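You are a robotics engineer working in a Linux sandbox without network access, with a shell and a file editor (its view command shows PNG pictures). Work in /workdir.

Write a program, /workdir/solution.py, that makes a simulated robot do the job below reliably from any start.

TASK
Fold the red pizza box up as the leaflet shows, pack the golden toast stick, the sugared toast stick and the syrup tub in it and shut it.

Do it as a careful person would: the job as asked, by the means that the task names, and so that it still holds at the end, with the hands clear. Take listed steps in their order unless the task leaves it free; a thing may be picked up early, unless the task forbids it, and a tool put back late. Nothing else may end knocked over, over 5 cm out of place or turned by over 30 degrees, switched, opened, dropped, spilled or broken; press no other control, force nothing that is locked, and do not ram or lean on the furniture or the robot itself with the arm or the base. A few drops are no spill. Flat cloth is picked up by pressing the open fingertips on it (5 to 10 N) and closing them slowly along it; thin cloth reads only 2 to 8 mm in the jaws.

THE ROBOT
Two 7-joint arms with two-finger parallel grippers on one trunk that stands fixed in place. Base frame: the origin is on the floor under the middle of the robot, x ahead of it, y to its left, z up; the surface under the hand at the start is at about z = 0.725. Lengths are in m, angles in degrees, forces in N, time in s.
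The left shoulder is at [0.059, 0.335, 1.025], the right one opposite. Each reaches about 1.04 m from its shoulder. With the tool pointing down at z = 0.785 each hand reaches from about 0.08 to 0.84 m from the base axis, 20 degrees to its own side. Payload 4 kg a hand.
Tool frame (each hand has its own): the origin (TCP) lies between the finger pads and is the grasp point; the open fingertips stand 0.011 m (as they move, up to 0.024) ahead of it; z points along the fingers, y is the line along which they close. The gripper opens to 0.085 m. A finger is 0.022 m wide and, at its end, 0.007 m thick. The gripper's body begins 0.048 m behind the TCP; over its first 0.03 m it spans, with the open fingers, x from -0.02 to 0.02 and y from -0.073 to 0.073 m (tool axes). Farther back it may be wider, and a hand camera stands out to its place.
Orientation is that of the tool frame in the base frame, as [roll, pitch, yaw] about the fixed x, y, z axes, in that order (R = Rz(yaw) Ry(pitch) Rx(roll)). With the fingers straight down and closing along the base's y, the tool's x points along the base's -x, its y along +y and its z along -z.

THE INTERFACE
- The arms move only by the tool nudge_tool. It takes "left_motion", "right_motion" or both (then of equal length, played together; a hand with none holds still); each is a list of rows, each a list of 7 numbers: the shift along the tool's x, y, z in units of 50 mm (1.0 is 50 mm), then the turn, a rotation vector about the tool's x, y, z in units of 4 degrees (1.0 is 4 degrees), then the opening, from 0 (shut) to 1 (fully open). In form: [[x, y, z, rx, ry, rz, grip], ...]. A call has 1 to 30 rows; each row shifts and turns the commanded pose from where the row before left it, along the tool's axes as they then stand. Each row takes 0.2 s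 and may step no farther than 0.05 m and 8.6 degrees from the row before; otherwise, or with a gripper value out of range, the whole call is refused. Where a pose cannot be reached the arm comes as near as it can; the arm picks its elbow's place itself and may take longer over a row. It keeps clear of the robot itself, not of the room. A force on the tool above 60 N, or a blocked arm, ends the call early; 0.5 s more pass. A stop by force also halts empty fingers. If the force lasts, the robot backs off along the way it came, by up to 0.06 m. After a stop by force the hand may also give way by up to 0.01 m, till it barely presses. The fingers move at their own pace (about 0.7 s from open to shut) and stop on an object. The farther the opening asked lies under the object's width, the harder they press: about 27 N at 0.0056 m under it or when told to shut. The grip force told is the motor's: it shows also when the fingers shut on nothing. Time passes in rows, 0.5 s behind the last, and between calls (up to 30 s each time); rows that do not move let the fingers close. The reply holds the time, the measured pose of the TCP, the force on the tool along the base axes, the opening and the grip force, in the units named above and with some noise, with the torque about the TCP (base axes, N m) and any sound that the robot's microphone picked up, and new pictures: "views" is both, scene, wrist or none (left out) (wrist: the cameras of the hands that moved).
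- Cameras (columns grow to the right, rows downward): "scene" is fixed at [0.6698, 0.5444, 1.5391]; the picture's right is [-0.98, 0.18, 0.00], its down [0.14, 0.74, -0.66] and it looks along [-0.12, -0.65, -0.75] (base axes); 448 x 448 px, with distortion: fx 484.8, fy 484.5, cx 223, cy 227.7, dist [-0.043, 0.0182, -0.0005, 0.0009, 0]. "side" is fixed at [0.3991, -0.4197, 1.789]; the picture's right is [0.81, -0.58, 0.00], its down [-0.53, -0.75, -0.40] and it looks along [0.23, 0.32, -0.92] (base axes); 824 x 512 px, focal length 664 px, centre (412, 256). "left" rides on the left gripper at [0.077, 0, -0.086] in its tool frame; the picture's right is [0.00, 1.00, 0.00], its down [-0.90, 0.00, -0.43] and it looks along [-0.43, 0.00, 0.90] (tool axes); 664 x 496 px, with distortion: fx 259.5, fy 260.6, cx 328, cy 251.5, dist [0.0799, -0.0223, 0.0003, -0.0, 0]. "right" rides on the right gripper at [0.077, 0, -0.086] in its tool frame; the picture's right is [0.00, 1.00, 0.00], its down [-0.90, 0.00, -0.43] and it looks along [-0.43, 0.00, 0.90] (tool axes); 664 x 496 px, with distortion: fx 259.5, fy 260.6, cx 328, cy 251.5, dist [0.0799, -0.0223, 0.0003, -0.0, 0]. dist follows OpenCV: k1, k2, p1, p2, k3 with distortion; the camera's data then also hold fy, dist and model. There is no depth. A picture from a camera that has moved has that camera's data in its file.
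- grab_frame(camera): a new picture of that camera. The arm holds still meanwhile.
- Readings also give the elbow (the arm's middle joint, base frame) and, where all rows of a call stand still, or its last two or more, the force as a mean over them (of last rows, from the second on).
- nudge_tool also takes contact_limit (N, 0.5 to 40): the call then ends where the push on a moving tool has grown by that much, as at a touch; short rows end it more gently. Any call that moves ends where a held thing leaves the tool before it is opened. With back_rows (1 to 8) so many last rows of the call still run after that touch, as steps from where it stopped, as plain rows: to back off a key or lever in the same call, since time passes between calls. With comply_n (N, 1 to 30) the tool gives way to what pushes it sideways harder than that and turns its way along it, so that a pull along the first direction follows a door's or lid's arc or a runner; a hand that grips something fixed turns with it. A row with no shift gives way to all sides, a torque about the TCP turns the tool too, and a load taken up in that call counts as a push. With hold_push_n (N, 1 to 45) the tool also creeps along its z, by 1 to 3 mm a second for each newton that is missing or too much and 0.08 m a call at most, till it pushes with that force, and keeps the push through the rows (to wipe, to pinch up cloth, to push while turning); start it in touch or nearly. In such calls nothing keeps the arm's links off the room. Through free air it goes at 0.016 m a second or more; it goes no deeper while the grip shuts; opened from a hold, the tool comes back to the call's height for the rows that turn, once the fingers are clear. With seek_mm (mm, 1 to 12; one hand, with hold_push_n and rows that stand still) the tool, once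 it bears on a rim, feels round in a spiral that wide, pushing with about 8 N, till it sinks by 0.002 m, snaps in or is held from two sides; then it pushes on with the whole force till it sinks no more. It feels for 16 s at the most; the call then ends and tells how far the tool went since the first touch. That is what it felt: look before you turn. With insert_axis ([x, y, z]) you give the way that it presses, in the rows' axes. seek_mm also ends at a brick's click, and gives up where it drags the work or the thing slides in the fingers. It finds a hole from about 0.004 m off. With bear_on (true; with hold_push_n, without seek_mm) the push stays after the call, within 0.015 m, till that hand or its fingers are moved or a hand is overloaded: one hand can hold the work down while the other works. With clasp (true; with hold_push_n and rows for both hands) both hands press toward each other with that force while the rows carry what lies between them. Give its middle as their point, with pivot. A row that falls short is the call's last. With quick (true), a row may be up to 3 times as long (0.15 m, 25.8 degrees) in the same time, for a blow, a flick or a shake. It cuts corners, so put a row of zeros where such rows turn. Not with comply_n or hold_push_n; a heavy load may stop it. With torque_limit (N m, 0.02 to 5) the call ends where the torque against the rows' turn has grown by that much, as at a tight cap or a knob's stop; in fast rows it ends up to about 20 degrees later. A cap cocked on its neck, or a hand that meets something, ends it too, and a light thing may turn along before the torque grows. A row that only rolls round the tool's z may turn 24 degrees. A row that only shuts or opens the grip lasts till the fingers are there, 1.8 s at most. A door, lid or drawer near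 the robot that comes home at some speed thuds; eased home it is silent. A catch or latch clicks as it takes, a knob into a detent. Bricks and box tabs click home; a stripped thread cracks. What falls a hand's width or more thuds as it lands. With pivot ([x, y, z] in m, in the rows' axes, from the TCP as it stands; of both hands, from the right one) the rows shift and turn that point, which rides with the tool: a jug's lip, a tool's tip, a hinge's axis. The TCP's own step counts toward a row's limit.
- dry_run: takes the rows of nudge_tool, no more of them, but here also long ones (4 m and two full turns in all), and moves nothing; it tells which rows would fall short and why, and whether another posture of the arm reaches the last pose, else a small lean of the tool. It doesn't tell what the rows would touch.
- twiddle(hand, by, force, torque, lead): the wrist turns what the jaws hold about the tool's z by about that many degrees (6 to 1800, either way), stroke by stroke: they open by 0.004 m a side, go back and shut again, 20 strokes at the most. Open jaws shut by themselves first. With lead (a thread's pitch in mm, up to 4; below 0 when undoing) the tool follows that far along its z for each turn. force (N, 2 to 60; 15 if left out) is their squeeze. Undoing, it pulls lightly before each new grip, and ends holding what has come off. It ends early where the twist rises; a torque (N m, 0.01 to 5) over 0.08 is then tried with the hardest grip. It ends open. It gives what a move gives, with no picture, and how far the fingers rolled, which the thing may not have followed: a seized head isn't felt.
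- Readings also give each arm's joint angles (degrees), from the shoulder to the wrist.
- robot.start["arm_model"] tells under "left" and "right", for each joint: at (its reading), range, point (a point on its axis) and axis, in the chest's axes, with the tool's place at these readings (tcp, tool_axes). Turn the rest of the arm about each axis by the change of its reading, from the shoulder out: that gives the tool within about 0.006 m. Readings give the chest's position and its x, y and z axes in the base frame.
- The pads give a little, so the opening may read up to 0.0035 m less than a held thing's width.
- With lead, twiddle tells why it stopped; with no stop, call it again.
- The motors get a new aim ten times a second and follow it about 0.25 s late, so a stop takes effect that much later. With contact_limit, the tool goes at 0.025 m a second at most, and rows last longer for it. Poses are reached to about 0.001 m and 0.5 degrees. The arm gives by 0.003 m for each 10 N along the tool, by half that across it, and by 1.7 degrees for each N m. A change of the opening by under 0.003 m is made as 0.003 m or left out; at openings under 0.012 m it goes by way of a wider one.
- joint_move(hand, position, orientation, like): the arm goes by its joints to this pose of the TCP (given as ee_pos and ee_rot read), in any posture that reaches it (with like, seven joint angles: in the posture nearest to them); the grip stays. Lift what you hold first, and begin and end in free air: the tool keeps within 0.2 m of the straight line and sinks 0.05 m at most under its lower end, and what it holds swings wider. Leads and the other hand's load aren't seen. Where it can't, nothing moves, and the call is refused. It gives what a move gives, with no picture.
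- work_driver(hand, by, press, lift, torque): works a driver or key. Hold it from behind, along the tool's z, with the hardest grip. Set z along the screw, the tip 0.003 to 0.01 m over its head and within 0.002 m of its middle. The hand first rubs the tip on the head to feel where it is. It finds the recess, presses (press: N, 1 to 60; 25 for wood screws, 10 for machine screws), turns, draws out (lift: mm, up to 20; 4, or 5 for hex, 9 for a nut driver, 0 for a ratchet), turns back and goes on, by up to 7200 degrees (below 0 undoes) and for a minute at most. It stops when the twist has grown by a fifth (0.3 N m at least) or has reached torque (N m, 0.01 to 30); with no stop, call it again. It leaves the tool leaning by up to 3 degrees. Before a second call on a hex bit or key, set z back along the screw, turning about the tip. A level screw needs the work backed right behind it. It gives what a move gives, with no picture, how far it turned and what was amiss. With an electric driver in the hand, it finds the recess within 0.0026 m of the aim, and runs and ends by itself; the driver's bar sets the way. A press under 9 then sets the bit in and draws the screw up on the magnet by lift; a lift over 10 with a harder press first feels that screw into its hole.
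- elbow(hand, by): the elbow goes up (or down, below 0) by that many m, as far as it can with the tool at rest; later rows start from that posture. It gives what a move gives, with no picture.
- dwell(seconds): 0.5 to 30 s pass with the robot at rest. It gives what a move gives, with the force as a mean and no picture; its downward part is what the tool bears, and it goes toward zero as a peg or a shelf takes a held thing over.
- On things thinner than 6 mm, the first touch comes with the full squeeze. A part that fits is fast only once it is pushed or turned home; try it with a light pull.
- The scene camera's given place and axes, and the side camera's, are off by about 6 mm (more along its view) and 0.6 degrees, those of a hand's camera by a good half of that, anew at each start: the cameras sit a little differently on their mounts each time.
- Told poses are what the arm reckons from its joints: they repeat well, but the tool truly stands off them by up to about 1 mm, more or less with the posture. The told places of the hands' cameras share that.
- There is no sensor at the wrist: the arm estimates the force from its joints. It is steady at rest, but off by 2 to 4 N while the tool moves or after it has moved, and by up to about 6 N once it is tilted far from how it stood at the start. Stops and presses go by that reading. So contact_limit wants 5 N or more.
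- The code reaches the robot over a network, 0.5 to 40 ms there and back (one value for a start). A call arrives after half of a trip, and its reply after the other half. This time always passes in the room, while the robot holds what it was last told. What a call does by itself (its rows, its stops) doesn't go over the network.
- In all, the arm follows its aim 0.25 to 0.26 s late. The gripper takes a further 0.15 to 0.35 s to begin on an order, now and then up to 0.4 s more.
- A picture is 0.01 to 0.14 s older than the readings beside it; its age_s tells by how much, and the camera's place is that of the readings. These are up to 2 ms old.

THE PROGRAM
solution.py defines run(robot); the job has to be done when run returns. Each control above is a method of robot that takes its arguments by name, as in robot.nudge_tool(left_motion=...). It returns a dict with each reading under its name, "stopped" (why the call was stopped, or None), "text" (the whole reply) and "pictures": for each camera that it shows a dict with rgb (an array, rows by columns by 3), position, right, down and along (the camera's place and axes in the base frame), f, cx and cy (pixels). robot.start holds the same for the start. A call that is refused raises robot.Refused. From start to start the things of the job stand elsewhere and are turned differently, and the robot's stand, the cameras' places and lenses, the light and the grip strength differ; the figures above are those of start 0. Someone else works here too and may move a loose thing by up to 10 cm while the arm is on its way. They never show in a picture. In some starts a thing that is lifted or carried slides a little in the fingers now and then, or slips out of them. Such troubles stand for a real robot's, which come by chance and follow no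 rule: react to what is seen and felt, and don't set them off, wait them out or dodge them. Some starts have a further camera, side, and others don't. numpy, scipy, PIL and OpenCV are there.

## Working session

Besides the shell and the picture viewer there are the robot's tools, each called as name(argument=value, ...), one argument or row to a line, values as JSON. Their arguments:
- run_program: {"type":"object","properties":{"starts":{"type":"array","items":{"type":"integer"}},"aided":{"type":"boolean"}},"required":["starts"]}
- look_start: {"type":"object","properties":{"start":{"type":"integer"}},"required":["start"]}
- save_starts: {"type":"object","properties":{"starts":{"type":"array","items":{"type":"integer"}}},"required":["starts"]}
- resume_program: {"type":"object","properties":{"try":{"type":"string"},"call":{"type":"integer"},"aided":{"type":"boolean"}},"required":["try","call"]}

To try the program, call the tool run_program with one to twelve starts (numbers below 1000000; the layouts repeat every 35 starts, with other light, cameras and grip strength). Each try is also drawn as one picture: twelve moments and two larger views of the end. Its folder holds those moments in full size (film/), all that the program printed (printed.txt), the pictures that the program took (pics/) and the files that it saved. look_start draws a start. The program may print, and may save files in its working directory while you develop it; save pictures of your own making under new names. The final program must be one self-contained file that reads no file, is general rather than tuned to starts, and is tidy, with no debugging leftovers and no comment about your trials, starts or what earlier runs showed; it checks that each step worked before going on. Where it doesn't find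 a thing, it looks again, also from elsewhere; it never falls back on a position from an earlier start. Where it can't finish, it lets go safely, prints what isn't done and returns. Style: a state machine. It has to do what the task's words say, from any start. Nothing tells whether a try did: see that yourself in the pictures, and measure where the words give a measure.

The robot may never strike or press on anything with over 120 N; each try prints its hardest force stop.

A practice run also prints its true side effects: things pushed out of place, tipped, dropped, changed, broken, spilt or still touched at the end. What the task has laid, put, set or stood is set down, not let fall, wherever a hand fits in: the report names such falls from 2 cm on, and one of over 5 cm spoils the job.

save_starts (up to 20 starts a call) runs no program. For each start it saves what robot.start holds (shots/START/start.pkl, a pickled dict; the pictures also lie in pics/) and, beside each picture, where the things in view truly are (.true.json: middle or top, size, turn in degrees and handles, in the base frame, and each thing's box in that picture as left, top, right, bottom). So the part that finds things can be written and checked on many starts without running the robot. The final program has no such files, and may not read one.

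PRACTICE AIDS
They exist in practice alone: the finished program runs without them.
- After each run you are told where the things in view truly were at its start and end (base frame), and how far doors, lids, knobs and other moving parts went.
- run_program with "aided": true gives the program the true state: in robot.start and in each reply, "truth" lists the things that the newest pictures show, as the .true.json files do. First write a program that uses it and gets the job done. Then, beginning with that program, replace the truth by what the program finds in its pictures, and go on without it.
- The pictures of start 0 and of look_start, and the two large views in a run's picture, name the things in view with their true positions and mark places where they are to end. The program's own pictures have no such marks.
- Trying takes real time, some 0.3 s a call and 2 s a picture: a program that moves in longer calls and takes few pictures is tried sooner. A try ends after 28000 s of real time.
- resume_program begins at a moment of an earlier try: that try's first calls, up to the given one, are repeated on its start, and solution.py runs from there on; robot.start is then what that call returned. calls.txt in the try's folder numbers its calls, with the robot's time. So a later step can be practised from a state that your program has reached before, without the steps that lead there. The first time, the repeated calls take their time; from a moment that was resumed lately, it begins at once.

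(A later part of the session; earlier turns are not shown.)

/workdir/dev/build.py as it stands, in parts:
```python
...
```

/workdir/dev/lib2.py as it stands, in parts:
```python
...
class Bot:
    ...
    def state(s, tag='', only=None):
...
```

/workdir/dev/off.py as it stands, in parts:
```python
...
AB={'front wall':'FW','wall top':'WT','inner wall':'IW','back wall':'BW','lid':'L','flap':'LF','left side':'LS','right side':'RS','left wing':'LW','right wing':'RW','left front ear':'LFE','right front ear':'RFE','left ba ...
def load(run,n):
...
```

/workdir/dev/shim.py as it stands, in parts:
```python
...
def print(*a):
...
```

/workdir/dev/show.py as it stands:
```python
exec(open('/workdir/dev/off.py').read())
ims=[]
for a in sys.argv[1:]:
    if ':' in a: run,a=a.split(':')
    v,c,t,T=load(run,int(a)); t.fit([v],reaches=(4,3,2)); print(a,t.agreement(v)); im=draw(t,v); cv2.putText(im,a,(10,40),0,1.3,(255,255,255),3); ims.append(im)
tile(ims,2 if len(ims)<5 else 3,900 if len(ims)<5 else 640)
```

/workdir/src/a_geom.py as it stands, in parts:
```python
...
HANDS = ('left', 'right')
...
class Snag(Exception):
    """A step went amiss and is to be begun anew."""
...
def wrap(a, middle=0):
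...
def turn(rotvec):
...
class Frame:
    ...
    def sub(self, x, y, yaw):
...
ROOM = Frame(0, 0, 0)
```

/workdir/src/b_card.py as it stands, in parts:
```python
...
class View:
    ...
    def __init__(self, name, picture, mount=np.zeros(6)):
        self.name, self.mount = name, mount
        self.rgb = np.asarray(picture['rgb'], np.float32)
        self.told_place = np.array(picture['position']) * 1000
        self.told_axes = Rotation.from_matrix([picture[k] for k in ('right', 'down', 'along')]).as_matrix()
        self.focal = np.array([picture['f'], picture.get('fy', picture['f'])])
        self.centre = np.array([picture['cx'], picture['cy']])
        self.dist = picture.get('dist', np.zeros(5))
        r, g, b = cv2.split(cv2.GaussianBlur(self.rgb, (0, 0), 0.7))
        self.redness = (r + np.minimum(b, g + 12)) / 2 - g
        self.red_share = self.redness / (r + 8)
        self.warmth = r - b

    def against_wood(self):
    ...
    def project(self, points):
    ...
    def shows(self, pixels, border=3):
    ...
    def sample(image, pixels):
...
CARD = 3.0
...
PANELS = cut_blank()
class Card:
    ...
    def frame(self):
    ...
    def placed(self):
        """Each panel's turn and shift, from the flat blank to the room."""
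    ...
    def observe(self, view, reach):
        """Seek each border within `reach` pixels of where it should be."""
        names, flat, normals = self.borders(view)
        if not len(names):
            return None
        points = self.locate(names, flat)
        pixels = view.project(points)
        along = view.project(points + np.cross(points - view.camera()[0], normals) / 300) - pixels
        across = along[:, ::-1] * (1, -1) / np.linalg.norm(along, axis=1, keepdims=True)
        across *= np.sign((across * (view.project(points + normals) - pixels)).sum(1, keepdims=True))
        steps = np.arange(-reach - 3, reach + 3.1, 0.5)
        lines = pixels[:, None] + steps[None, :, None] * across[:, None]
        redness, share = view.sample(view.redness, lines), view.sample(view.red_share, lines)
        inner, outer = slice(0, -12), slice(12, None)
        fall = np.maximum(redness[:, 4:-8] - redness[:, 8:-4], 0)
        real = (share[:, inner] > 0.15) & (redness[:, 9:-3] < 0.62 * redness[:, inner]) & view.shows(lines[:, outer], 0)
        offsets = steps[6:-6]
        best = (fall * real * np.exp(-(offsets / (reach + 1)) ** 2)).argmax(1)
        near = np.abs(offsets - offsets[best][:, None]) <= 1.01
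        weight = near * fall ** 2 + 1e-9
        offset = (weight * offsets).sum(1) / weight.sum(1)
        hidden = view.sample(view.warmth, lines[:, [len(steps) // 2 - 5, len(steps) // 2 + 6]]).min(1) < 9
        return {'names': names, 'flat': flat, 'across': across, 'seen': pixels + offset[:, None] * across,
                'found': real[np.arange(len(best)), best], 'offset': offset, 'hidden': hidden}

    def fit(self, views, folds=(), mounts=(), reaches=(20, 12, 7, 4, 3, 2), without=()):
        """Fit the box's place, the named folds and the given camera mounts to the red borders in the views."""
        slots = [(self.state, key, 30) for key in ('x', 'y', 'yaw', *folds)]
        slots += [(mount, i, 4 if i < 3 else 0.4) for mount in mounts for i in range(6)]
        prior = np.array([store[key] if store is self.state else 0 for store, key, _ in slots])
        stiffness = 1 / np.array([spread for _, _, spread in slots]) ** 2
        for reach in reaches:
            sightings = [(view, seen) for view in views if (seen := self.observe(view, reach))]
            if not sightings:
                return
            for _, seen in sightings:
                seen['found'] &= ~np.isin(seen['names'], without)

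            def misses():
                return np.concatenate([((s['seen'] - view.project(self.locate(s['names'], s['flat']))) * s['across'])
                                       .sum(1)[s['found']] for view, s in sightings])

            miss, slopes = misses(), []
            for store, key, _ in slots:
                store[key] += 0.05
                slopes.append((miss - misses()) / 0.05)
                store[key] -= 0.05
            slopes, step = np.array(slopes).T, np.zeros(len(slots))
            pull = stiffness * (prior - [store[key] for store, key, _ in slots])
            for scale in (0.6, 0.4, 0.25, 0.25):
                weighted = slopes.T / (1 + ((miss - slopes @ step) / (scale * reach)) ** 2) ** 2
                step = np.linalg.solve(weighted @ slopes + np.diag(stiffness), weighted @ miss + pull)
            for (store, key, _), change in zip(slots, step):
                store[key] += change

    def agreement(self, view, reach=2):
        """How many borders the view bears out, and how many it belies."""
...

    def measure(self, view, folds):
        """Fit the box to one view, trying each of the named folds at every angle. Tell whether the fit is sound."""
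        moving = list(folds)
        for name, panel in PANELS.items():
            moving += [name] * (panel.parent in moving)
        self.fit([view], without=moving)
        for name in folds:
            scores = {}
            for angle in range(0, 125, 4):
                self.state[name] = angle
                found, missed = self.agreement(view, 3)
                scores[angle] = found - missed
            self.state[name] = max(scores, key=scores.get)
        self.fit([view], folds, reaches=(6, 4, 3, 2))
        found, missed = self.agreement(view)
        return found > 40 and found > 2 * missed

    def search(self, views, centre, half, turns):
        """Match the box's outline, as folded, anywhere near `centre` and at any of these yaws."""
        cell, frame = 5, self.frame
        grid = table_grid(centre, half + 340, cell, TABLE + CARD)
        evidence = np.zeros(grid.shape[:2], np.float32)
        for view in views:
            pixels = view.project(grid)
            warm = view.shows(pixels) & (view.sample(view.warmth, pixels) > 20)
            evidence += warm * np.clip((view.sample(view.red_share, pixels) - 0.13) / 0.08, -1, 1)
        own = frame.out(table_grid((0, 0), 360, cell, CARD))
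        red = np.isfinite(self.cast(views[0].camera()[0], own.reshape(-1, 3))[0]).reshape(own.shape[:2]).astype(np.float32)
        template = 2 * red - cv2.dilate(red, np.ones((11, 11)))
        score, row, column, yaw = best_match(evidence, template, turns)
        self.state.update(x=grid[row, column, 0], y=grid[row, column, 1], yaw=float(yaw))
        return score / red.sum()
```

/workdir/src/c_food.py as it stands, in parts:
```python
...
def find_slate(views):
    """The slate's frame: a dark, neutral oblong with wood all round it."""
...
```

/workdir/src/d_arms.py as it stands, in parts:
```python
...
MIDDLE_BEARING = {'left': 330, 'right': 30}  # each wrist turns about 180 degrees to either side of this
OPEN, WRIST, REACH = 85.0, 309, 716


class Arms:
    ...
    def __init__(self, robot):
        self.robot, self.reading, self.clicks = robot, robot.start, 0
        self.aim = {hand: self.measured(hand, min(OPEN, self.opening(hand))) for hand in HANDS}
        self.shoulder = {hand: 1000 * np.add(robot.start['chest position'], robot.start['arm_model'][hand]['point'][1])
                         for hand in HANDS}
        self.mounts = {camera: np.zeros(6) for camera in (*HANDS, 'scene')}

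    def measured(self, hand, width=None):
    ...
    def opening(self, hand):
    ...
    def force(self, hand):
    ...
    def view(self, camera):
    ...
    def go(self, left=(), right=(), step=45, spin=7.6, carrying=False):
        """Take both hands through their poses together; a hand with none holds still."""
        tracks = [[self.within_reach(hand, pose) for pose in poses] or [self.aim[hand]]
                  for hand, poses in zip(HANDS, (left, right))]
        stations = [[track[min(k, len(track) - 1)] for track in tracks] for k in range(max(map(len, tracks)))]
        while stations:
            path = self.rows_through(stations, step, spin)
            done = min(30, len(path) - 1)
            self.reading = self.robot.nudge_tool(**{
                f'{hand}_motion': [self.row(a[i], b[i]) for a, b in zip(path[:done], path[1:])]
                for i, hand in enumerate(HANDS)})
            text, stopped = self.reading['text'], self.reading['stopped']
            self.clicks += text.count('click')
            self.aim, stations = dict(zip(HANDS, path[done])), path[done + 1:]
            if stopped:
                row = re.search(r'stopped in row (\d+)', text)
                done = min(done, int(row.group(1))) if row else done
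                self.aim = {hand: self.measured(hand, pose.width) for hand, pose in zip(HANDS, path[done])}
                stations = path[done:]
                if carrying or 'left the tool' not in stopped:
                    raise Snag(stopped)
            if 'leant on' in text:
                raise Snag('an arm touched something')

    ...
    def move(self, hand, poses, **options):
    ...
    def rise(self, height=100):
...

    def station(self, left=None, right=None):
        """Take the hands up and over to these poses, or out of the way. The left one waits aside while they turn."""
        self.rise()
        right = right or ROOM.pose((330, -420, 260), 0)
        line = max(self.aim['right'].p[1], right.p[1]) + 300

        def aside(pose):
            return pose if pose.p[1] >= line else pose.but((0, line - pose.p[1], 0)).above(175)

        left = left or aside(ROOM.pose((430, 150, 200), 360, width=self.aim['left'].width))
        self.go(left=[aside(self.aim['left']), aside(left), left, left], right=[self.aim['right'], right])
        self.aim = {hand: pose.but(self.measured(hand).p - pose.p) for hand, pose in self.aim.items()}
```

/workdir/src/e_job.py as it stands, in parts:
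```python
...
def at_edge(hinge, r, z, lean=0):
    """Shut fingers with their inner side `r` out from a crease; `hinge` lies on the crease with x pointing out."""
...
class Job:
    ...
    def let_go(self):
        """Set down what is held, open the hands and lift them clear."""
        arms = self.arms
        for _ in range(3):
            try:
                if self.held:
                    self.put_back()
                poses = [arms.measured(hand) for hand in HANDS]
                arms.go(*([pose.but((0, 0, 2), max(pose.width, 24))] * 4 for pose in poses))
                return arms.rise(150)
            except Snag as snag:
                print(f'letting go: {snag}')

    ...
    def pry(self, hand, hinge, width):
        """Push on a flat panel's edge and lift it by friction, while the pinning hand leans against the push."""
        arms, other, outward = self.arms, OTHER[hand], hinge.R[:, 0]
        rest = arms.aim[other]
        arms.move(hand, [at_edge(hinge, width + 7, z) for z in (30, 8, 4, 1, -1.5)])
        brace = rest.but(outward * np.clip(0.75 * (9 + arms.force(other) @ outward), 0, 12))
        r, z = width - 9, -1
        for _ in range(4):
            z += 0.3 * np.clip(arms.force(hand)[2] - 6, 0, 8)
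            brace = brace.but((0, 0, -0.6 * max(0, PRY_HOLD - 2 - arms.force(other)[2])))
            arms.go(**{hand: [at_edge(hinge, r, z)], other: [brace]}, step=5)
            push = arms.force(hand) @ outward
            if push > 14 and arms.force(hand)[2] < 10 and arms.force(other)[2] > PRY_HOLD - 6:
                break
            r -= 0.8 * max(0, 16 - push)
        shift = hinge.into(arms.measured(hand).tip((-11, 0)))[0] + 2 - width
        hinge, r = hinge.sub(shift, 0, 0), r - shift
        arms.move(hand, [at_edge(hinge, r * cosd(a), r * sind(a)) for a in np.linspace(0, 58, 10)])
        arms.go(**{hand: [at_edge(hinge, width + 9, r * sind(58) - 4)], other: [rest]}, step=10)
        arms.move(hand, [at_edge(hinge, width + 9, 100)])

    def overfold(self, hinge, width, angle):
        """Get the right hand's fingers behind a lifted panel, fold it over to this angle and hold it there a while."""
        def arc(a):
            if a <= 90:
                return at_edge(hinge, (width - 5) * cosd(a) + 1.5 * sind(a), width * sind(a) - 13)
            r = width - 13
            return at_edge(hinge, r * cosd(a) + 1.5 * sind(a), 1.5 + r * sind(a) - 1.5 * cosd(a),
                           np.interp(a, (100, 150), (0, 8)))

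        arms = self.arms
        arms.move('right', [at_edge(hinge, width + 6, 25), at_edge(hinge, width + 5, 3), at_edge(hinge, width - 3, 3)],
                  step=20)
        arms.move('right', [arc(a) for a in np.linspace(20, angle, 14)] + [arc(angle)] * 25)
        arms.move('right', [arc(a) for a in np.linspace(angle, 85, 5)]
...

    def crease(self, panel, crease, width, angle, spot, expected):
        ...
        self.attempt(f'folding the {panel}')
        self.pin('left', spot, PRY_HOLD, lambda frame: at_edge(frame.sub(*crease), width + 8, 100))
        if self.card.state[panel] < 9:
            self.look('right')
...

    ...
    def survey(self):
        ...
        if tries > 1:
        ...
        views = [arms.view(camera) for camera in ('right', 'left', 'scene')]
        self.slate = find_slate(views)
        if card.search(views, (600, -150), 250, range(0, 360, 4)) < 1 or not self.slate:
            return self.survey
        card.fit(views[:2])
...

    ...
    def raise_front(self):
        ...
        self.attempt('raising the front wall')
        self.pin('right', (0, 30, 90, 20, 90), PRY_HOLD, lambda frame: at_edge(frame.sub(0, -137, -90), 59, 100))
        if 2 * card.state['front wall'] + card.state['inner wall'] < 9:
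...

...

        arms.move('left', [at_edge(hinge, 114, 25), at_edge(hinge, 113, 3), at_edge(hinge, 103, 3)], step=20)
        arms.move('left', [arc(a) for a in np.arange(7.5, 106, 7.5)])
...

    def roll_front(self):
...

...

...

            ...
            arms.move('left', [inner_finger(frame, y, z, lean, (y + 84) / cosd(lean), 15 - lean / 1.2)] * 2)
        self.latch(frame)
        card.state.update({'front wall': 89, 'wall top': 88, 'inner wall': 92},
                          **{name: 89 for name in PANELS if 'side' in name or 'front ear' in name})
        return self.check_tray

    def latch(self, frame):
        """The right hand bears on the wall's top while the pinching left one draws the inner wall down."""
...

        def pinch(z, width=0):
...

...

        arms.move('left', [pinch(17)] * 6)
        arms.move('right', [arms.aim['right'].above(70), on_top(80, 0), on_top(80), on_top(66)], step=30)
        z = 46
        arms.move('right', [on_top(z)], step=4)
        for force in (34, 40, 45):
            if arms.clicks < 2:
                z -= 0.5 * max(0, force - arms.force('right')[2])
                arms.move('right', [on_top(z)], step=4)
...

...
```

```bash
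cd /workdir; python3 - <<'E'
s=open('src/b_card.py').read()
s=s.replace('''        self.warmth = r - b
''','''        self.dull = np.float32(r - b < 0.22 * np.percentile(r - b, 80))  # the gripper, the floor, the slate
        self.red = (1 - self.dull) * np.clip((self.red_share - 0.13) / 0.08, -1, 1)
''')
s=s.replace("hidden = view.sample(view.warmth, lines[:, [len(steps) // 2 - 5, len(steps) // 2 + 6]]).min(1) < 9","hidden = view.sample(view.dull, lines[:, [len(steps) // 2 - 5, len(steps) // 2 + 6]]).max(1) > 0.5")
s=s.replace('''            warm = view.shows(pixels) & (view.sample(view.warmth, pixels) > 20)
            evidence += warm * np.clip((view.sample(view.red_share, pixels) - 0.13) / 0.08, -1, 1)
''','''            evidence += view.shows(pixels) * view.sample(view.red, pixels)
''')
s=s.replace('''        slots = [(self.state, key, 30) for key in ('x', 'y', 'yaw', *folds)]
''','''        slots = [(self.state, key, 30) for key in ('x', 'y', 'yaw')] + [(self.state, name, 5) for name in folds]
''')
a=s.index("    def measure(self, view, folds):"); b=s.index("    def search(self")
s=s[:a]+'''    def merit(self, view):
        """How well the box accounts for the view, by its borders and by the red that it covers."""
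        covered = np.zeros(view.red.shape, np.uint8)
        for name, (R, shift) in list(self.placed().items())[1:]:
            outline = view.project((PANELS[name].rim + (0, 0, CARD / 2)) @ R.T + shift)
            cv2.fillPoly(covered, [np.int32(16 * outline)], 1, shift=4)
        found, missed = self.agreement(view, 3)
        return found - missed + view.red[covered > 0].sum() / 30

    def measure(self, view, folds):
        """Fit the box to one view, trying each of the named folds at every angle. Tell whether the fit is sound."""
        moving = list(folds)
        for name, panel in PANELS.items():
            moving += [name] * (panel.parent in moving)
        self.fit([view], without=moving)
        for _ in range(3):
            for name in folds:
                merits = {}
                for angle in (self.state[name], *range(-24 if 'ear' in name else 0, 125, 4)):
                    self.state[name] = angle
                    merits[angle] = self.merit(view)
                self.state[name] = max(merits, key=merits.get)
            bent = [name for name in PANELS if name in moving or abs(self.state[name]) > 5 or 'ear' in name]
            self.fit([view], bent, reaches=(9, 6, 4, 3, 2))
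            found, missed = self.agreement(view)
            if found > 8 * missed:
                break
        return found > 40 and found > 2.5 * missed

'''+s[b:]
open('src/b_card.py','w').write(s)

s=open('src/d_arms.py').read()
s=s.replace('''        self.aim = {hand: self.measured(hand, min(OPEN, self.opening(hand))) for hand in HANDS}
''','''        self.aim = {hand: self.measured(hand, OPEN) for hand in HANDS}
''')
s=s.replace('''            if stopped:
                row =''','''            if 'out of reach' in text:
                self.aim = {hand: self.measured(hand) for hand in HANDS}
                raise Snag('a pose is out of reach')
            if stopped:
                row =''')
s=s.replace('''    def station(self''','''    def home(self):
        """Give both arms the posture in which their wrists have the most room to turn."""
        self.rise(260)
        for hand, y in zip(HANDS, (230, -230)):
            pose = ROOM.pose((450, y, 260), MIDDLE_BEARING[hand], width=self.aim[hand].width)
            orientation = Rotation.from_matrix(pose.R).as_euler('xyz', degrees=True)
            self.reading = self.robot.joint_move(hand=hand, position=(pose.p / 1000).tolist(),
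                                                 orientation=orientation.tolist(), like=HOME_JOINTS)
            self.aim[hand] = self.measured(hand) if self.reading['stopped'] else pose

    def station(self''')
s=s.replace("OPEN, WRIST, REACH = 85.0, 309, 716\n","HOME_JOINTS = [-10, 25, -35, 90, 15, 70, 0]\nOPEN, WRIST, REACH = 85.0, 309, 716\n")
open('src/d_arms.py','w').write(s)

s=open('src/e_job.py').read()
s=s.replace("                return arms.rise(150)\n","                return arms.home()\n")
s=s.replace('''        self.slate = find_slate(views)
''','''        self.slate = find_slate(views)
        arms.home()
''')
s=s.replace("lambda frame: at_edge(frame.sub(*crease), width + 8, 100))","lambda frame: at_edge(frame.sub(*crease), 20, 110))")
s=s.replace("lambda frame: at_edge(frame.sub(0, -137, -90), 59, 100))","lambda frame: at_edge(frame.sub(0, -137, -90), -20, 130))")
s=s.replace("arms.move(hand, [at_edge(hinge, width + 7, z) for z in (30, 8, 4, 1, -1.5)])","arms.move(hand, [at_edge(hinge, width + 7, z) for z in (70, 30, 8, 4, 1, -1.5)])")
s=s.replace("        arms.move(hand, [at_edge(hinge, width + 9, 100)])\n","        arms.move(hand, [at_edge(hinge, width + 9, 70), lookout])\n")
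s=s.replace("        rest = arms.aim[other]\n","        lookout, rest = arms.aim[hand], arms.aim[other]\n")
s=s.replace('''[at_edge(hinge, width + 6, 25), at_edge(hinge, width + 5, 3), at_edge(hinge, width - 3, 3)],
                  step=20)''','''[at_edge(hinge, width + r, z) for r, z in ((6, 70), (6, 25), (5, 3), (-3, 3))], step=20)''')
s=s.replace("[at_edge(hinge, 114, 25), at_edge(hinge, 113, 3), at_edge(hinge, 103, 3)], step=20)","[at_edge(hinge, r, z) for r, z in ((114, 110), (114, 25), (113, 3), (103, 3))], step=25)")
s=s.replace('''        self.latch(frame)
        card.state.update({'front wall': 89, 'wall top': 88, 'inner wall': 92},
                          **{name: 89 for name in PANELS if 'side' in name or 'front ear' in name})
''','''        self.latch(frame)
        if arms.clicks >= 2:
            card.state.update({'front wall': 89, 'wall top': 88, 'inner wall': 92},
                              **{name: 89 for name in PANELS if 'side' in name or 'front ear' in name})
''')
s=s.replace('''        arms.move('left', [pinch(17)] * 6)
''','''        arms.move('left', [pinch(17)] * 6)
        if arms.opening('left') < 3:
            raise Snag('the pinch has missed the front wall')
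''')
s=s.replace("                z -= 0.5 * max(0, force - arms.force('right')[2])","                z = max(22, z - 0.5 * max(0, force - arms.force('right')[2]))")
open('src/e_job.py','w').write(s)
E
cat > dev/mtest.py <<'E'
# replay every measure of runs offline:  mtest.py run [run..]
exec(open('/workdir/dev/off.py').read())
import re
from multiprocessing import Pool
INV={v:k for k,v in AB.items()}
def one(a):
    run,n,folds=a
    v,c,t,T=load(run,n); t0=time.process_time(); ok=c.measure(v,folds)
    e=[c.state[k]-t.state[k] for k in 'xy']+[wrap(c.state['yaw']-t.state['yaw'])]
    bad={AB[k]:(round(c.state[k]),round(t.state[k])) for k in folds if k in T and abs(c.state[k]-t.state[k])>3.5}
    f,m=c.agreement(v)
    flag=(not ok) or bad or np.hypot(*e[:2])>3 or m>f/4
    return flag,f"{run} {n} {v.name} {ok} {f},{m} {np.round(e,1)} {bad} {time.process_time()-t0:.1f}s"
jobs=[]
for pat in sys.argv[1:]:
  for d in sorted(glob.glob(f'/workdir/runs/{pat}*')):
    seen=set(); cal=False
    for l in open(d+'/log.txt'):
        cal|=l.startswith('== ') and not l.startswith(('== survey','== calib'))
        m=re.match(r'\s+SEE (\d+) ',l)
        if m and cal and m.group(1) not in seen:
            seen.add(m.group(1)); jobs.append((os.path.basename(d),int(m.group(1)),[INV[x] for x in re.findall(r' ([A-Z]+)=',l)]))
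cv2.setNumThreads(1)
R=Pool(os.cpu_count()).map(one,jobs,1)
for f,l in R:
    if f: print(l)
print(len(R),'views')
E
nproc; export OMP_NUM_THREADS=1 OPENBLAS_NUM_THREADS=1; time python3 dev/mtest.py 045_start1 045_start28
```

```text
2
045_start1 133 left True 50,7 [ 4.  -0.3 -0.2] {} 0.3s
045_start1 136 left True 50,7 [ 4.1 -0.3 -0.2] {} 0.3s
045_start1 144 left True 52,4 [ 3.8 -2.9 -0.4] {'IW': (14, 20)} 1.8s
045_start1 151 right True 177,49 [-0.8 -0.4 -0.2] {} 2.7s
045_start1 155 right True 173,44 [-1.   0.2 -0.2] {} 2.8s
045_start1 159 right True 234,38 [-0.5 -0.9 -0.2] {'IW': (31, 26)} 2.7s
045_start1 164 left True 143,36 [ 4.3 -7.3 -0.3] {} 0.3s
045_start1 193 right False 72,158 [20.3 -0.8 -4.9] {'IW': (0, 74), 'FW': (8, 19)} 2.8s
045_start1 197 right False 80,120 [20.6 -0.5 -5.1] {'IW': (-2, 74), 'FW': (13, 19)} 2.6s
045_start1 201 right False 160,116 [18.3 -0.8 -4.2] {'IW': (4, 74), 'FW': (4, 19)} 2.7s
045_start1 205 right True 214,65 [-0.3 -1.2  0.2] {'IW': (3, 74)} 2.7s
045_start28 129 left True 100,38 [ 0.6 -0.5 -0.1] {} 0.3s
045_start28 153 right True 217,32 [ 1.1 -0.1  0.2] {'IW': (5, 0)} 2.9s
045_start28 163 right True 217,34 [0.9 0.2 0.2] {'IW': (4, 0)} 2.7s
045_start28 173 right True 216,33 [1.1 0.1 0.2] {'IW': (5, 0)} 3.0s
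045_start28 188 left False 5,10 [  9.2   1.1 -16.3] {'FW': (124, 0), 'IW': (24, 19)} 2.7s
045_start28 194 right True 218,33 [1.8 0.3 0. ] {'IW': (12, 19)} 2.9s
53 views
real	0m36.877s
user	1m10.443s
sys	0m0.220s
```

```bash
cd /workdir; python3 dev/build.py
```

```text
(no output)
```

run_program(
  starts=[5,23],
  aided=true,
)

```text
start 5: the program ran to its end; ended at 664 s after 370 calls; force stops 0; side effects: none; picture: runs/046_start5/film.png
truly, at the start (base frame, m): red pizza box middle [0.655, -0.326, 0.726], turned 81.0 degrees; golden toast stick middle [0.648, 0.028, 0.743], turned -83.0 degrees; red pizza box inside top [0.654, -0.325, 0.728], turned 81.0 degrees; sugared toast stick middle [0.708, 0.031, 0.743], turned -92.0 degrees; syrup tub middle [0.772, 0.034, 0.747], turned -87.0 degrees; red pizza box left side middle [0.64, -0.427, 0.726], turned to -0.0 degrees (shut 90.0, open 0.0); red pizza box left back ear middle [0.534, -0.411, 0.726], turned to 0.0 degrees (shut 90.0, open 0.0); red pizza box left front ear middle [0.746, -0.443, 0.726], turned to -0.0 degrees (shut 90.0, open 0.0); red pizza box back wall middle [0.549, -0.31, 0.726], turned to -0.0 degrees (shut 90.0, open 0.0); red pizza box left lid wing middle [0.431, -0.385, 0.726], turned to 0.0 degrees (shut 90.0, open 0.0); red pizza box front wall middle [0.761, -0.342, 0.726], turned to -0.0 degrees (shut 90.0, open 0.0); red pizza box wall top middle [0.79, -0.346, 0.726], turned to -0.0 degrees (shut 90.0, open 0.0); red pizza box lid middle [0.448, -0.294, 0.726], turned to 0.0 degrees (shut 90.0, open 0.0); red pizza box inner wall middle [0.818, -0.35, 0.726], turned to 0.0 degrees (shut 90.0, open 0.0); red pizza box right side middle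 [0.67, -0.225, 0.726], turned to -0.0 degrees (shut 90.0, open 0.0); red pizza box right back ear middle [0.565, -0.209, 0.726], turned to 0.0 degrees (shut 90.0, open 0.0)
truly, at the end (base frame, m): red pizza box middle [0.514, -0.117, 0.726], turned 179.0 degrees; golden toast stick middle [0.565, -0.12, 0.738], turned -93.0 degrees; red pizza box inside top [0.514, -0.119, 0.728], turned 179.0 degrees; sugared toast stick middle [0.521, -0.118, 0.738], turned -92.0 degrees; syrup tub middle [0.475, -0.117, 0.742], turned 6.0 degrees; red pizza box lid middle [0.514, -0.124, 0.778], turned to 92.0 degrees (shut 90.0, open 0.0); red pizza box right lid wing middle [0.444, -0.119, 0.759], turned to 96.4 degrees (shut 90.0, open 0.0); red pizza box wall top middle [0.516, -0.038, 0.778], turned to 88.4 degrees (shut 90.0, open 0.0); red pizza box right side middle [0.437, -0.115, 0.752], turned to 89.2 degrees (shut 90.0, open 0.0); red pizza box right back ear middle [0.464, -0.194, 0.752], turned to 89.5 degrees (shut 90.0, open 0.0); red pizza box lid flap middle [0.516, -0.047, 0.758], turned to 87.6 degrees (shut 90.0, open 0.0); red pizza box back wall middle [0.513, -0.2, 0.752], turned to 87.5 degrees (shut 90.0, open 0.0); red pizza box right front ear middle [0.468, -0.037, 0.752], turned to 89.6 degrees (shut 90.0, open 0.0); red pizza box inner wall middle [0.516, -0.042, 0.752], turned to 90.8 degrees (shut 90.0, open 0.0); red pizza box left lid wing middle [0.584, -0.122, 0.759], turned to 96.6 degrees (shut 90.0, open 0.0); red pizza box front wall middle [0.516, -0.035, 0.752], turned to 89.4 degrees (shut 90.0, open 0.0)
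truly, parts that move: red pizza box left side turns from 90 (shut) to 0 (open) degrees: -0 at the start, -0 to 143.5 on the way, 89.2 at the end; red pizza box left back ear turns from 90 (shut) to 0 (open) degrees: 0 at the start, -20 to 147.7 on the way, 89.4 at the end; red pizza box left front ear turns from 90 (shut) to 0 (open) degrees: -0 at the start, -20.1 to 149.7 on the way, 89.6 at the end; red pizza box back wall turns from 90 (shut) to 0 (open) degrees: -0 at the start, -1.3 to 90.5 on the way, 87.5 at the end; red pizza box left lid wing turns from 90 (shut) to 0 (open) degrees: 0 at the start, 0 to 165.5 on the way, 96.6 at the end; red pizza box front wall turns from 90 (shut) to 0 (open) degrees: -0 at the start, -0 to 93 on the way, 89.4 at the end; red pizza box wall top turns from 90 (shut) to 0 (open) degrees: -0 at the start, -0 to 90.3 on the way, 88.4 at the end; red pizza box lid turns from 90 (shut) to 0 (open) degrees: 0 at the start, -0.8 to 92 on the way, 92 at the end
DONE None

start 23: the program ran to its end; ended at 666 s after 368 calls; force stops 0; side effects: none; picture: runs/046_start23/film.png
truly, at the start (base frame, m): red pizza box middle [0.622, -0.107, 0.726], turned -143.0 degrees; golden toast stick middle [0.675, 0.185, 0.743], turned 77.0 degrees; red pizza box inside top [0.623, -0.108, 0.728], turned -143.0 degrees; sugared toast stick middle [0.618, 0.202, 0.743], turned 68.0 degrees; syrup tub middle [0.556, 0.22, 0.747], turned 73.0 degrees; purple straw middle [0.67, 0.35, 0.8], turned 0.0 degrees; red pizza box right side middle [0.54, -0.168, 0.726], turned to -0.0 degrees (shut 90.0, open 0.0); red pizza box right front ear middle [0.476, -0.081, 0.726], turned to -0.0 degrees (shut 90.0,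 open 0.0); red pizza box right back ear middle [0.604, -0.253, 0.726], turned to 0.0 degrees (shut 90.0, open 0.0); yellow straw middle [0.72, 0.35, 0.8], turned 0.0 degrees; serving slate middle [0.613, 0.203, 0.729], turned 73.0 degrees; purple straw cap middle [0.655, 0.42, 0.735], turned -90.0 degrees; red pizza box front wall middle [0.558, -0.021, 0.726], turned to -0.0 degrees (shut 90.0, open 0.0); red pizza box back wall middle [0.686, -0.193, 0.726], turned to -0.0 degrees (shut 90.0, open 0.0); red pizza box wall top middle [0.541, 0.002, 0.726], turned to -0.0 degrees (shut 90.0, open 0.0); green straw middle [0.77, 0.35, 0.8], turned 0.0 degrees
truly, at the end (base frame, m): red pizza box middle [0.513, -0.065, 0.726], turned 179.0 degrees; golden toast stick middle [0.561, -0.066, 0.738], turned 88.0 degrees; red pizza box inside top [0.513, -0.066, 0.728], turned 179.0 degrees; sugared toast stick middle [0.618, 0.202, 0.743], turned 68.0 degrees; syrup tub middle [0.515, -0.061, 0.748], turned 92.0 degrees; red pizza box lid flap middle [0.511, -0.323, 0.865], turned to 14.5 degrees (shut 90.0, open 0.0); red pizza box right lid wing middle [0.442, -0.239, 0.821], turned to 98.0 degrees (shut 90.0, open 0.0); red pizza box lid middle [0.511, -0.248, 0.803], turned to -0.6 degrees (shut 90.0, open 0.0); red pizza box left lid wing middle [0.582, -0.24, 0.821], turned to 94.8 degrees (shut 90.0, open 0.0); red pizza box right back ear middle [0.464, -0.143, 0.752], turned to 88.4 degrees (shut 90.0, open 0.0); red pizza box back wall middle [0.512, -0.167, 0.742], turned to 37.3 degrees (shut 90.0, open 0.0); red pizza box left back ear middle [0.561, -0.145, 0.752], turned to 87.7 degrees (shut 90.0, open 0.0); red pizza box right side middle [0.436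, -0.064, 0.752], turned to 89.1 degrees (shut 90.0, open 0.0); serving slate middle [0.613, 0.203, 0.729], turned 73.0 degrees; red pizza box wall top middle [0.514, 0.014, 0.778], turned to 88.7 degrees (shut 90.0, open 0.0); purple straw middle [0.67, 0.35, 0.8], turned 0.0 degrees
truly, parts that move: red pizza box right side turns from 90 (shut) to 0 (open) degrees: -0 at the start, -0 to 145.4 on the way, 89.1 at the end; red pizza box right front ear turns from 90 (shut) to 0 (open) degrees: -0 at the start, -25.5 to 153.6 on the way, 89.6 at the end; red pizza box right back ear turns from 90 (shut) to 0 (open) degrees: 0 at the start, -25.4 to 154.3 on the way, 88.4 at the end; red pizza box front wall turns from 90 (shut) to 0 (open) degrees: -0 at the start, -0 to 91.8 on the way, 89.4 at the end; red pizza box back wall turns from 90 (shut) to 0 (open) degrees: -0 at the start, -1.7 to 90.5 on the way, 37.3 at the end; red pizza box wall top turns from 90 (shut) to 0 (open) degrees: -0 at the start, -0 to 90.4 on the way, 88.7 at the end; red pizza box inner wall turns from 90 (shut) to 0 (open) degrees: 0 at the start, 0 to 124.7 on the way, 90.4 at the end; red pizza box right lid wing turns from 90 (shut) to 0 (open) degrees: 0 at the start, 0 to 167.2 on the way, 98 at the end
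['packing the syrup tub', 'shutting the box']
```

```bash
cd /workdir; dev/b 046
```

```text
--- /workdir/runs/046_start23
== survey @ 0 t=0 
== calibrate @ 9 t=20 
== fold_sides @ 33 t=57 {'left': [5.9, 2.9, -8.3, 0.2, -0.1, -0.3], 'right': [-0.3, 0.4, 4.8, 0.2, -0.2, 0.2], 'scene': [0.0, 0.0, 0.0, 0.0, 0.0, 0.0]}
 SEE 37 right ok (199, 0) at 432 -139 219.7 err 0.6 -0.5 -0.3 LS=-0(0) RS=-0(0) 1.0s
 SEE 53 right ok (201, 1) at 432 -142 219.3 err 1.2 -0.9 0.3 LS=28(28) 0.6s
== fold_sides @ 57 t=100 
 SEE 61 right ok (200, 1) at 433 -142 219.3 err 0.5 -1.3 0.3 LS=82(82) RS=-0(0) 1.1s
 SEE 72 right ok (228, 2) at 509 -141 180.3 err 0.6 -1.0 0.3 LS=82(82) RS=-1(0) 1.2s
 SEE 89 right ok (192, 0) at 512 -142 180.8 err 0.8 -1.0 -0.2 RS=25(25) 0.7s
== fold_sides @ 93 t=167 
 SEE 98 right ok (252, 2) at 512 -143 180.9 err 1.3 -1.8 -0.1 LS=82(82) RS=85(84) 1.2s
== fold_ears @ 98 t=177 
 SEE 102 right ok (252, 2) at 512 -143 180.9 err 1.3 -1.7 -0.1 RBE=-11(-10) LBE=-1(-0) RFE=-10(-10) LFE=-0(-0) LS=82(82) RS=85(84) 3.5s
== fold_ears @ 114 t=218 
 SEE 118 right ok (254, 2) at 514 -143 181.3 err 0.9 -1.1 0.3 RBE=89(88) LBE=89(88) RFE=-10(-10) LFE=0(-0) LS=78(78) RS=81(80) 3.1s
 GAP 125 10 [19. 63. -72.] [-54. 23. -85.]
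 GAP 126 10 [19. 63. -72.] [-54. 23. -85.]
 GAP 127 10 [19. 63. -72.] [-54. 23. -85.]
 GAP 130 14 [-19. 63. -72.] [-60. -23. -85.]
 GAP 131 14 [-19. 63. -72.] [-60. -23. -85.]
 GAP 132 14 [-19. 63. -72.] [-60. -23. -85.]
== fold_ears @ 134 t=269 
 SEE 138 right ok (239, 3) at 515 -143 181.2 err 0.4 -1.0 0.2 RBE=89(88) LBE=89(88) RFE=89(88) LFE=89(89) LS=82(82) RS=85(85) 3.2s
== raise_front @ 138 t=276 
 SEE 142 right ok (234, 7) at 515 -143 181.2 err 0.3 -0.9 0.2 FW=-2(0) IW=2(-0) 1.0s
 SEE 158 left ok (124, 2) at 517 -141 181.3 err 1.1 1.3 0.3 FW=1(0) IW=11(23) 1.0s
== raise_front @ 161 t=312 
 SEE 165 right ok (215, 7) at 517 -143 181.3 err 0.6 -0.9 0.3 FW=33(36) IW=20(24) 0.9s
== roll_front @ 165 t=319 
 !! 175 ['stopped in row 2 (left hand): the held thing left the tool
 !! 183 ['heard: click, click']
== check_tray @ 185 t=354 
 SEE 190 right ok (149, 1) at 519 -144 182.0 err 0.9 -0.8 -0.0 IW=119(90) FW=88(89) 1.0s
== crease_lid @ 190 t=364 
 SEE 194 right ok (195, 0) at 519 -144 182.0 err 0.9 -0.9 0.0 LF=3(0) LW=5(0) RW=-1(0) 1.4s
 SEE 205 right ok (196, 0) at 508 -60 179.9 err 0.4 -0.5 -0.1 LF=3(0) LW=5(0) RW=-0(0) 1.5s
 SEE 221 right ok (99, 0) at 510 -63 179.8 err 1.4 -1.9 -0.2 LF=21(21) 0.6s
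== crease_lid @ 225 t=422 
 SEE 229 right ok (192, 3) at 509 -61 179.8 err 0.3 -0.8 -0.2 LF=50(53) LW=3(0) RW=0(0) 1.3s
 SEE 246 right ok (160, 4) at 510 -64 179.7 err 0.7 -0.9 -0.3 LW=24(24) 0.5s
== crease_lid @ 250 t=468 
 SEE 255 right ok (207, 5) at 509 -63 179.6 err 0.1 -0.8 0.6 LF=50(53) LW=94(95) RW=0(0) 1.4s
 SEE 272 right ok (169, 2) at 513 -66 179.6 err 1.3 -1.2 -0.4 RW=16(17) 0.6s
== crease_lid @ 276 t=519 
 SEE 281 right ok (203, 3) at 514 -64 179.4 err 1.5 -1.2 0.4 LF=51(53) LW=94(95) RW=98(98) 1.4s
== raise_back @ 281 t=529 
 SEE 295 right ok (250, 1) at 514 -66 179.6 err 0.8 -0.9 0.6 BW=37(37) L=1(-1) LF=12(14) 1.5s
== pack @ 295 t=560 
 FOOD 299 golden toast stick [100 60] True c=0.53 floor 8.0 [673.5 182.4] err -1.5 -2.6 0.5 z 18
 FOOD 302 golden toast stick (14, 14) True c=0.30 floor 8.0 [673.1 184.7] err -1.9 -0.3 0.6 z 18
 FOOD 314 golden toast stick (66, 66) True c=0.52 floor 3.0 [535.7 -66.6] err -2.3 -0.6 0.3 z 13
== pack @ 314 t=585 
 FOOD 318 sugared toast stick [100 60] True c=0.31 floor 8.0 [551.3 219.9] err -66.7 17.9 -36.5 z 18
 FOOD 321 sugared toast stick (14, 14) True c=0.31 floor 8.0 [557.6 220. ] err -60.4 18.0 13.7 z 18
 !! 324 ['stopped in row 3 (left hand): the held thing left the tool
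SNAG pack: stopped in row 3 (left hand): the held thing left the tool
== pack @ 328 t=608 
 FOOD 332 sugared toast stick (30, 30) True c=0.27 floor 8.0 [553.4 217.2] err -64.6 15.2 -41.8 z 18
 FOOD 335 sugared toast stick (14, 14) True c=0.30 floor 8.0 [558.8 217.6] err -59.2 15.6 7.0 z 18
 FOOD 348 sugared toast stick (66, 66) True c=0.24 floor 3.0 [472. -76.3] err -146.0 -278.3 -18.3 z 18
== pack @ 348 t=636 
 FOOD 352 syrup tub [100 60] False c=0.01 floor 8.0 
 FOOD 352 syrup tub (150, 150) False c=0.03 floor 8.0 
 FOOD 352 syrup tub (220, 180) False c=0.03 floor 8.0 
 FOOD 356 syrup tub [100 60] False c=0.02 floor 8.0 
 FOOD 356 syrup tub (150, 150) False c=0.02 floor 8.0 
 FOOD 356 syrup tub (220, 180) False c=0.05 floor 8.0 
 FOOD 360 syrup tub [100 60] False c=-0.04 floor 8.0 
 FOOD 360 syrup tub (150, 150) False c=0.00 floor 8.0 
 FOOD 360 syrup tub (220, 180) False c=0.02 floor 8.0 
 FOOD 364 syrup tub [100 60] False c=-0.02 floor 8.0 
 FOOD 364 syrup tub (150, 150) False c=-0.01 floor 8.0 
 FOOD 364 syrup tub (220, 180) False c=0.10 floor 8.0 
TROUBLE the syrup tub is not to be found
['packing the syrup tub', 'shutting the box']
--- /workdir/runs/046_start5
== survey @ 0 t=0 
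== calibrate @ 9 t=20 
 !! 21 ['stopped in row 3 (right hand): the held thing left the tool
== fold_sides @ 34 t=56 {'left': [-3.1, 2.1, 0.6, -0.2, 0.0, -0.0], 'right': [0.2, 2.2, 6.0, -0.1, 0.1, -0.0], 'scene': [0.0, 0.0, 0.0, 0.0, 0.0, 0.0]}
 SEE 38 right ok (208, 3) at 528 -327 81.8 err -0.4 1.1 -0.2 LS=2(1) RS=-2(0) 1.0s
 SEE 54 right ok (200, 0) at 530 -331 81.3 err -1.2 0.3 -0.7 LS=23(22) 0.5s
== fold_sides @ 58 t=95 
 SEE 62 right ok (197, 1) at 530 -330 81.5 err -0.4 0.3 -0.5 LS=83(83) RS=1(0) 1.0s
 SEE 73 right ok (243, 2) at 506 -245 179.7 err -0.8 1.7 -0.3 LS=83(83) RS=-0(0) 1.2s
 SEE 90 right ok (193, 0) at 511 -249 180.2 err -0.3 1.4 0.2 RS=26(25) 0.7s
 GAP 92 15 [-19. -63. -64.] [-19. 44. -26.]
 GAP 93 15 [-19. -63. -64.] [-19. 44. -26.]
 GAP 94 15 [-19. -63. -64.] [-19. 44. -26.]
== fold_sides @ 94 t=160 
 SEE 99 right ok (249, 2) at 510 -249 180.4 err -1.2 1.3 -0.6 LS=83(83) RS=83(83) 1.2s
== fold_ears @ 99 t=170 
 SEE 103 right ok (250, 2) at 510 -249 180.4 err -1.2 1.4 -0.6 RBE=-7(-6) LBE=-7(-7) RFE=-6(-6) LFE=-7(-7) LS=83(83) RS=83(83) 3.5s
== fold_ears @ 115 t=211 
 SEE 119 right ok (248, 2) at 512 -249 181.6 err -1.7 1.4 -0.4 RBE=94(93) LBE=85(84) RFE=-6(-6) LFE=-7(-7) LS=81(81) RS=78(78) 3.2s
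 GAP 125 12 [19. 63. -72.] [-48. 23. -85.]
 GAP 126 12 [19. 63. -72.] [-48. 23. -85.]
 GAP 127 12 [19. 63. -72.] [-48. 23. -85.]
 GAP 130 14 [-19. 63. -72.] [-60. -23. -85.]
 GAP 131 14 [-19. 63. -72.] [-60. -23. -85.]
 GAP 132 14 [-19. 63. -72.] [-60. -23. -85.]
== fold_ears @ 134 t=261 
 SEE 138 right ok (242, 3) at 511 -248 182.4 err -1.5 1.5 0.4 RBE=94(93) LBE=85(84) RFE=89(88) LFE=86(86) LS=84(84) RS=84(83) 3.0s
== raise_front @ 138 t=268 
 SEE 142 right ok (226, 4) at 511 -249 182.4 err -1.5 1.5 0.4 FW=-2(0) IW=2(0) 1.0s
 SEE 157 left ok (122, 1) at 512 -254 182.0 err -2.6 -2.7 0.0 FW=1(0) IW=11(20) 0.9s
== raise_front @ 160 t=303 
 SEE 164 right ok (215, 2) at 513 -250 182.2 err -1.8 1.0 0.2 FW=39(41) IW=19(20) 0.9s
== roll_front @ 164 t=310 
 !! 177 ['stopped in row 10 (left hand): the held thing left the tool
 !! 182 ['heard: click, click']
== check_tray @ 184 t=343 
 SEE 189 right ok (146, 1) at 517 -253 181.8 err -2.2 1.3 -0.2 IW=119(90) FW=88(89) 0.9s
== crease_lid @ 189 t=352 
 SEE 193 right ok (199, 0) at 518 -253 181.8 err -1.5 0.9 -0.2 LF=3(0) LW=10(0) RW=-1(0) 1.3s
 SEE 204 right ok (200, 2) at 505 -116 180.1 err -1.0 1.2 0.1 LF=3(0) LW=6(0) RW=-1(0) 1.4s
 SEE 220 right ok (98, 0) at 508 -120 180.2 err -0.1 0.4 0.2 LF=17(18) 0.6s
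== crease_lid @ 224 t=410 
 SEE 228 right ok (199, 2) at 506 -118 180.1 err -1.6 1.2 0.1 LF=53(55) LW=7(0) RW=-1(0) 1.3s
 SEE 244 right ok (157, 1) at 507 -121 180.0 err -1.5 1.2 0.0 LW=27(28) 0.6s
== crease_lid @ 248 t=454 
 SEE 253 right ok (217, 4) at 507 -119 179.8 err -0.9 0.6 -0.2 LF=52(55) LW=96(97) RW=-1(0) 1.3s
 SEE 270 right ok (165, 2) at 512 -123 180.0 err 1.3 0.7 -0.0 RW=14(15) 0.6s
== crease_lid @ 274 t=501 
 SEE 279 right ok (217, 2) at 510 -121 180.1 err -0.3 0.9 0.1 LF=53(55) LW=97(97) RW=96(97) 1.4s
== raise_back @ 279 t=511 
 SEE 293 right ok (250, 1) at 512 -121 179.0 err -1.6 0.5 0.0 BW=36(37) L=1(-1) LF=30(32) 1.5s
== pack @ 293 t=542 
 FOOD 297 golden toast stick [100 60] True c=0.53 floor 8.0 [648.3 28.3] err 0.3 0.3 -0.7 z 18
 FOOD 300 golden toast stick (14, 14) True c=0.33 floor 8.0 [648.7 30.8] err 0.7 2.8 -0.8 z 18
 FOOD 312 golden toast stick (66, 66) True c=0.54 floor 3.0 [547.4 -123.1] err 2.4 0.9 -0.7 z 13
== pack @ 312 t=568 
 FOOD 316 sugared toast stick [100 60] True c=0.46 floor 8.0 [709.1 30.4] err 1.1 -0.6 -0.6 z 18
 FOOD 319 sugared toast stick (14, 14) True c=0.31 floor 8.0 [709.6 31.6] err 1.6 0.6 -0.6 z 18
 FOOD 332 sugared toast stick (66, 66) True c=1.01 floor 3.0 [523.5 -122.6] err 1.5 -0.6 -0.6 z 13
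== pack @ 332 t=594 
 FOOD 336 syrup tub [100 60] True c=0.66 floor 8.0 [774.4 33.1] err 2.4 -0.9 87.0 z 22
 FOOD 339 syrup tub (14, 14) True c=0.64 floor 8.0 [774. 33.6] err 2.0 -0.4 87.0 z 22
 FOOD 351 syrup tub (66, 66) True c=1.38 floor 3.0 [477.6 -121.8] err 1.6 0.2 -7.2 z 17
== pack @ 351 t=620 
== shut @ 351 t=620 
 SEE 355 right ok (246, 7) at 513 -122 178.9 err -1.6 0.4 -0.1 BW=37(37) L=-0(-1) LF=30(32) 1.3s
== shut @ 366 t=658 
 SEE 370 right ok (128, 1) at 511 -122 178.6 err -3.2 -4.7 -0.4 BW=90(88) L=90(92) LF=51(88) 1.4s
DONE None
```

View /workdir/runs/046_start5/film.png

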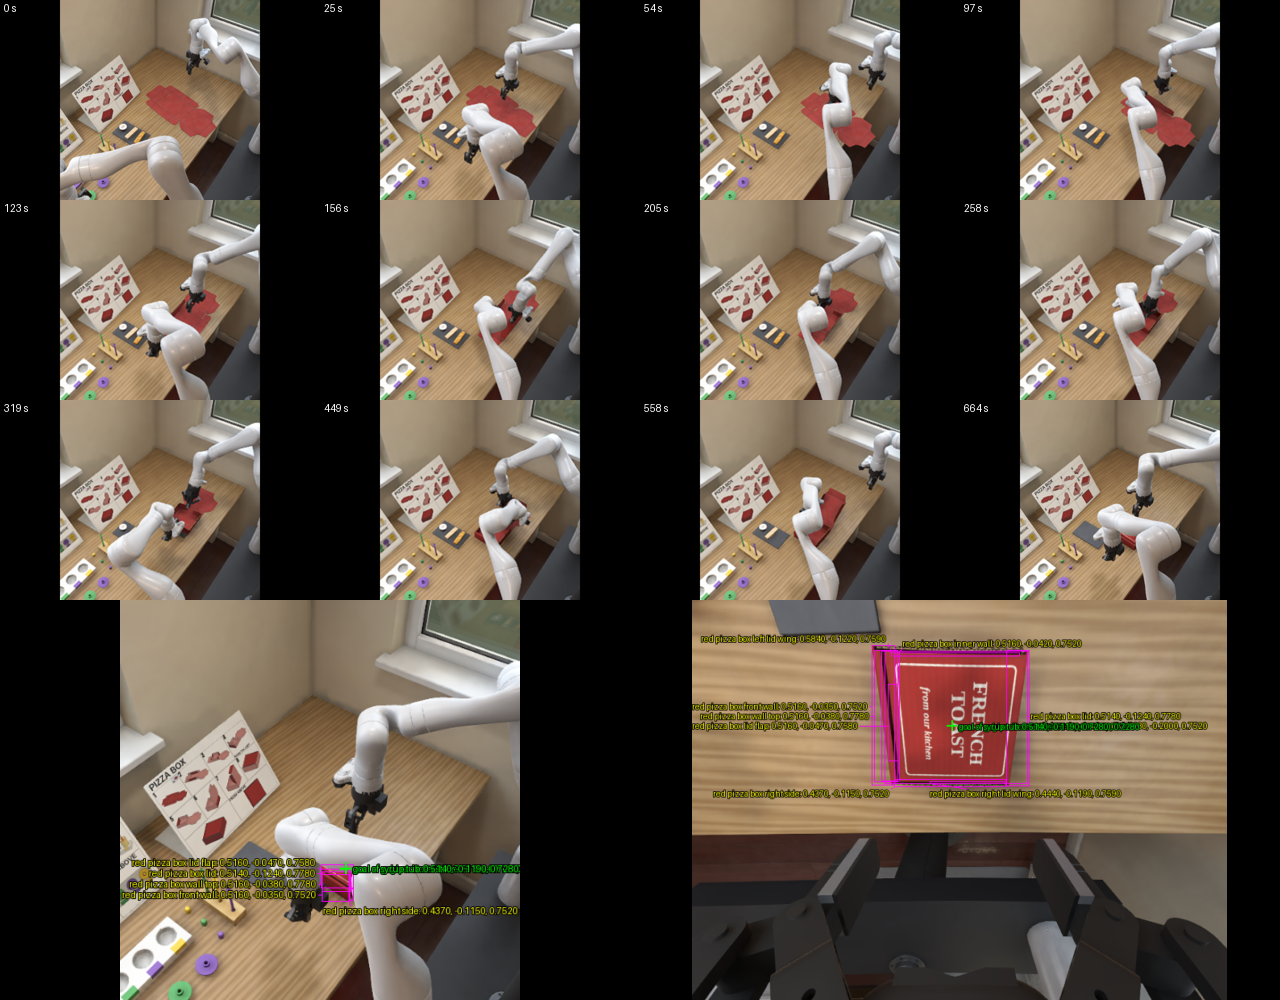

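```bash
cd /workdir; python3 dev/show.py 046_start23:299 318 321 348 046_start5:351 370; W=220 dev/l 046_start5 "== raise_back" | grep "^ \[" | grep -v "pick<\|carry<\|lay<" | sed 's/FW=.*IW=[0-9]* //; s/LS=[0-9]* RS=[0-9]* //; s/LFE=.*//; s/<_run_states//'
```

```text
299 (0, 0)
318 (0, 0)
321 (np.int64(13), np.int64(0))
348 (np.int64(119), np.int64(0))
351 (np.int64(117), np.int64(0))
370 (np.int64(70), np.int64(1))
 [284] 520s press<pin l [-11 16 6] e[-1 1 10] F[3 -2 16] w0/22 || 511 -122 180 RW=97 
 [285] 521s press<pin l [-11 16 6] e[-1 1 15] F[6 -5 24] w0/22 || 511 -123 180 RW=97 
 [286] 523s raise_back r [69 246 22] e[0 -1 1] F[-1 0 -0] w3/27 || 511 -123 180 LF=55 RW=98 
 [288] 532s raise_back r [70 52 166] e[1 1 1] F[1 4 -7] w3/27 || 515 -119 175 BW=90 LF=16 RW=94 
 [289] 536s raise_back r [69 186 241] e[0 0 1] F[0 -1 0] w34/0 || 516 -125 179 BW=38 LF=32 
 [358] 635s shut l [0 -93 36] e[0 0 0] F[-1 2 1] w0/25 | r [-1 332 88] e[-1 0 1] F[0 -1 1] w85/0 || 515 -122 179 L=-1 LF=32 LW=97 RW=97 
 [359] 638s shut r [-1 118 161] e[-1 -1 1] F[1 -1 0] w85/0 || 514 -121 179 L=6 LF=37 LW=97 RW=97 
 [360] 642s shut r [-1 55 56] e[-1 0 1] F[1 1 3] w85/0 || 514 -120 179 BW=90 L=67 LF=37 LW=97 
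 [361] 644s shut l [0 -123 66] e[0 0 0] F[-1 2 -0] w0/26 || 514 -119 179 BW=90 L=67 LF=37 LW=97 
 [362] 647s shut l [0 -82 56] e[0 -2 -2] F[0 -2 2] w0/22 || 515 -120 179 BW=85 L=70 LF=95 LW=97 
 [363] 649s shut r [-2 49 50] e[-2 0 3] F[0 1 5] w86/0 || 515 -120 179 BW=87 L=83 LF=99 LW=97 
 [364] 650s shut l [0 -121 63] e[0 0 1] F[-1 4 3] w0/25 || 514 -119 179 BW=87 L=84 LF=92 LW=97 
 [365] 655s shut r [-1 49 41] e[-1 0 2] F[1 0 2] w85/0 || 514 -117 179 BW=88 L=92 LF=88 LW=97 
 [366] 658s shut r [-1 79 170] e[-1 0 1] F[1 -1 -1] w85/0 || 514 -117 179 L=92 LF=88 LW=97 RW=96 
```

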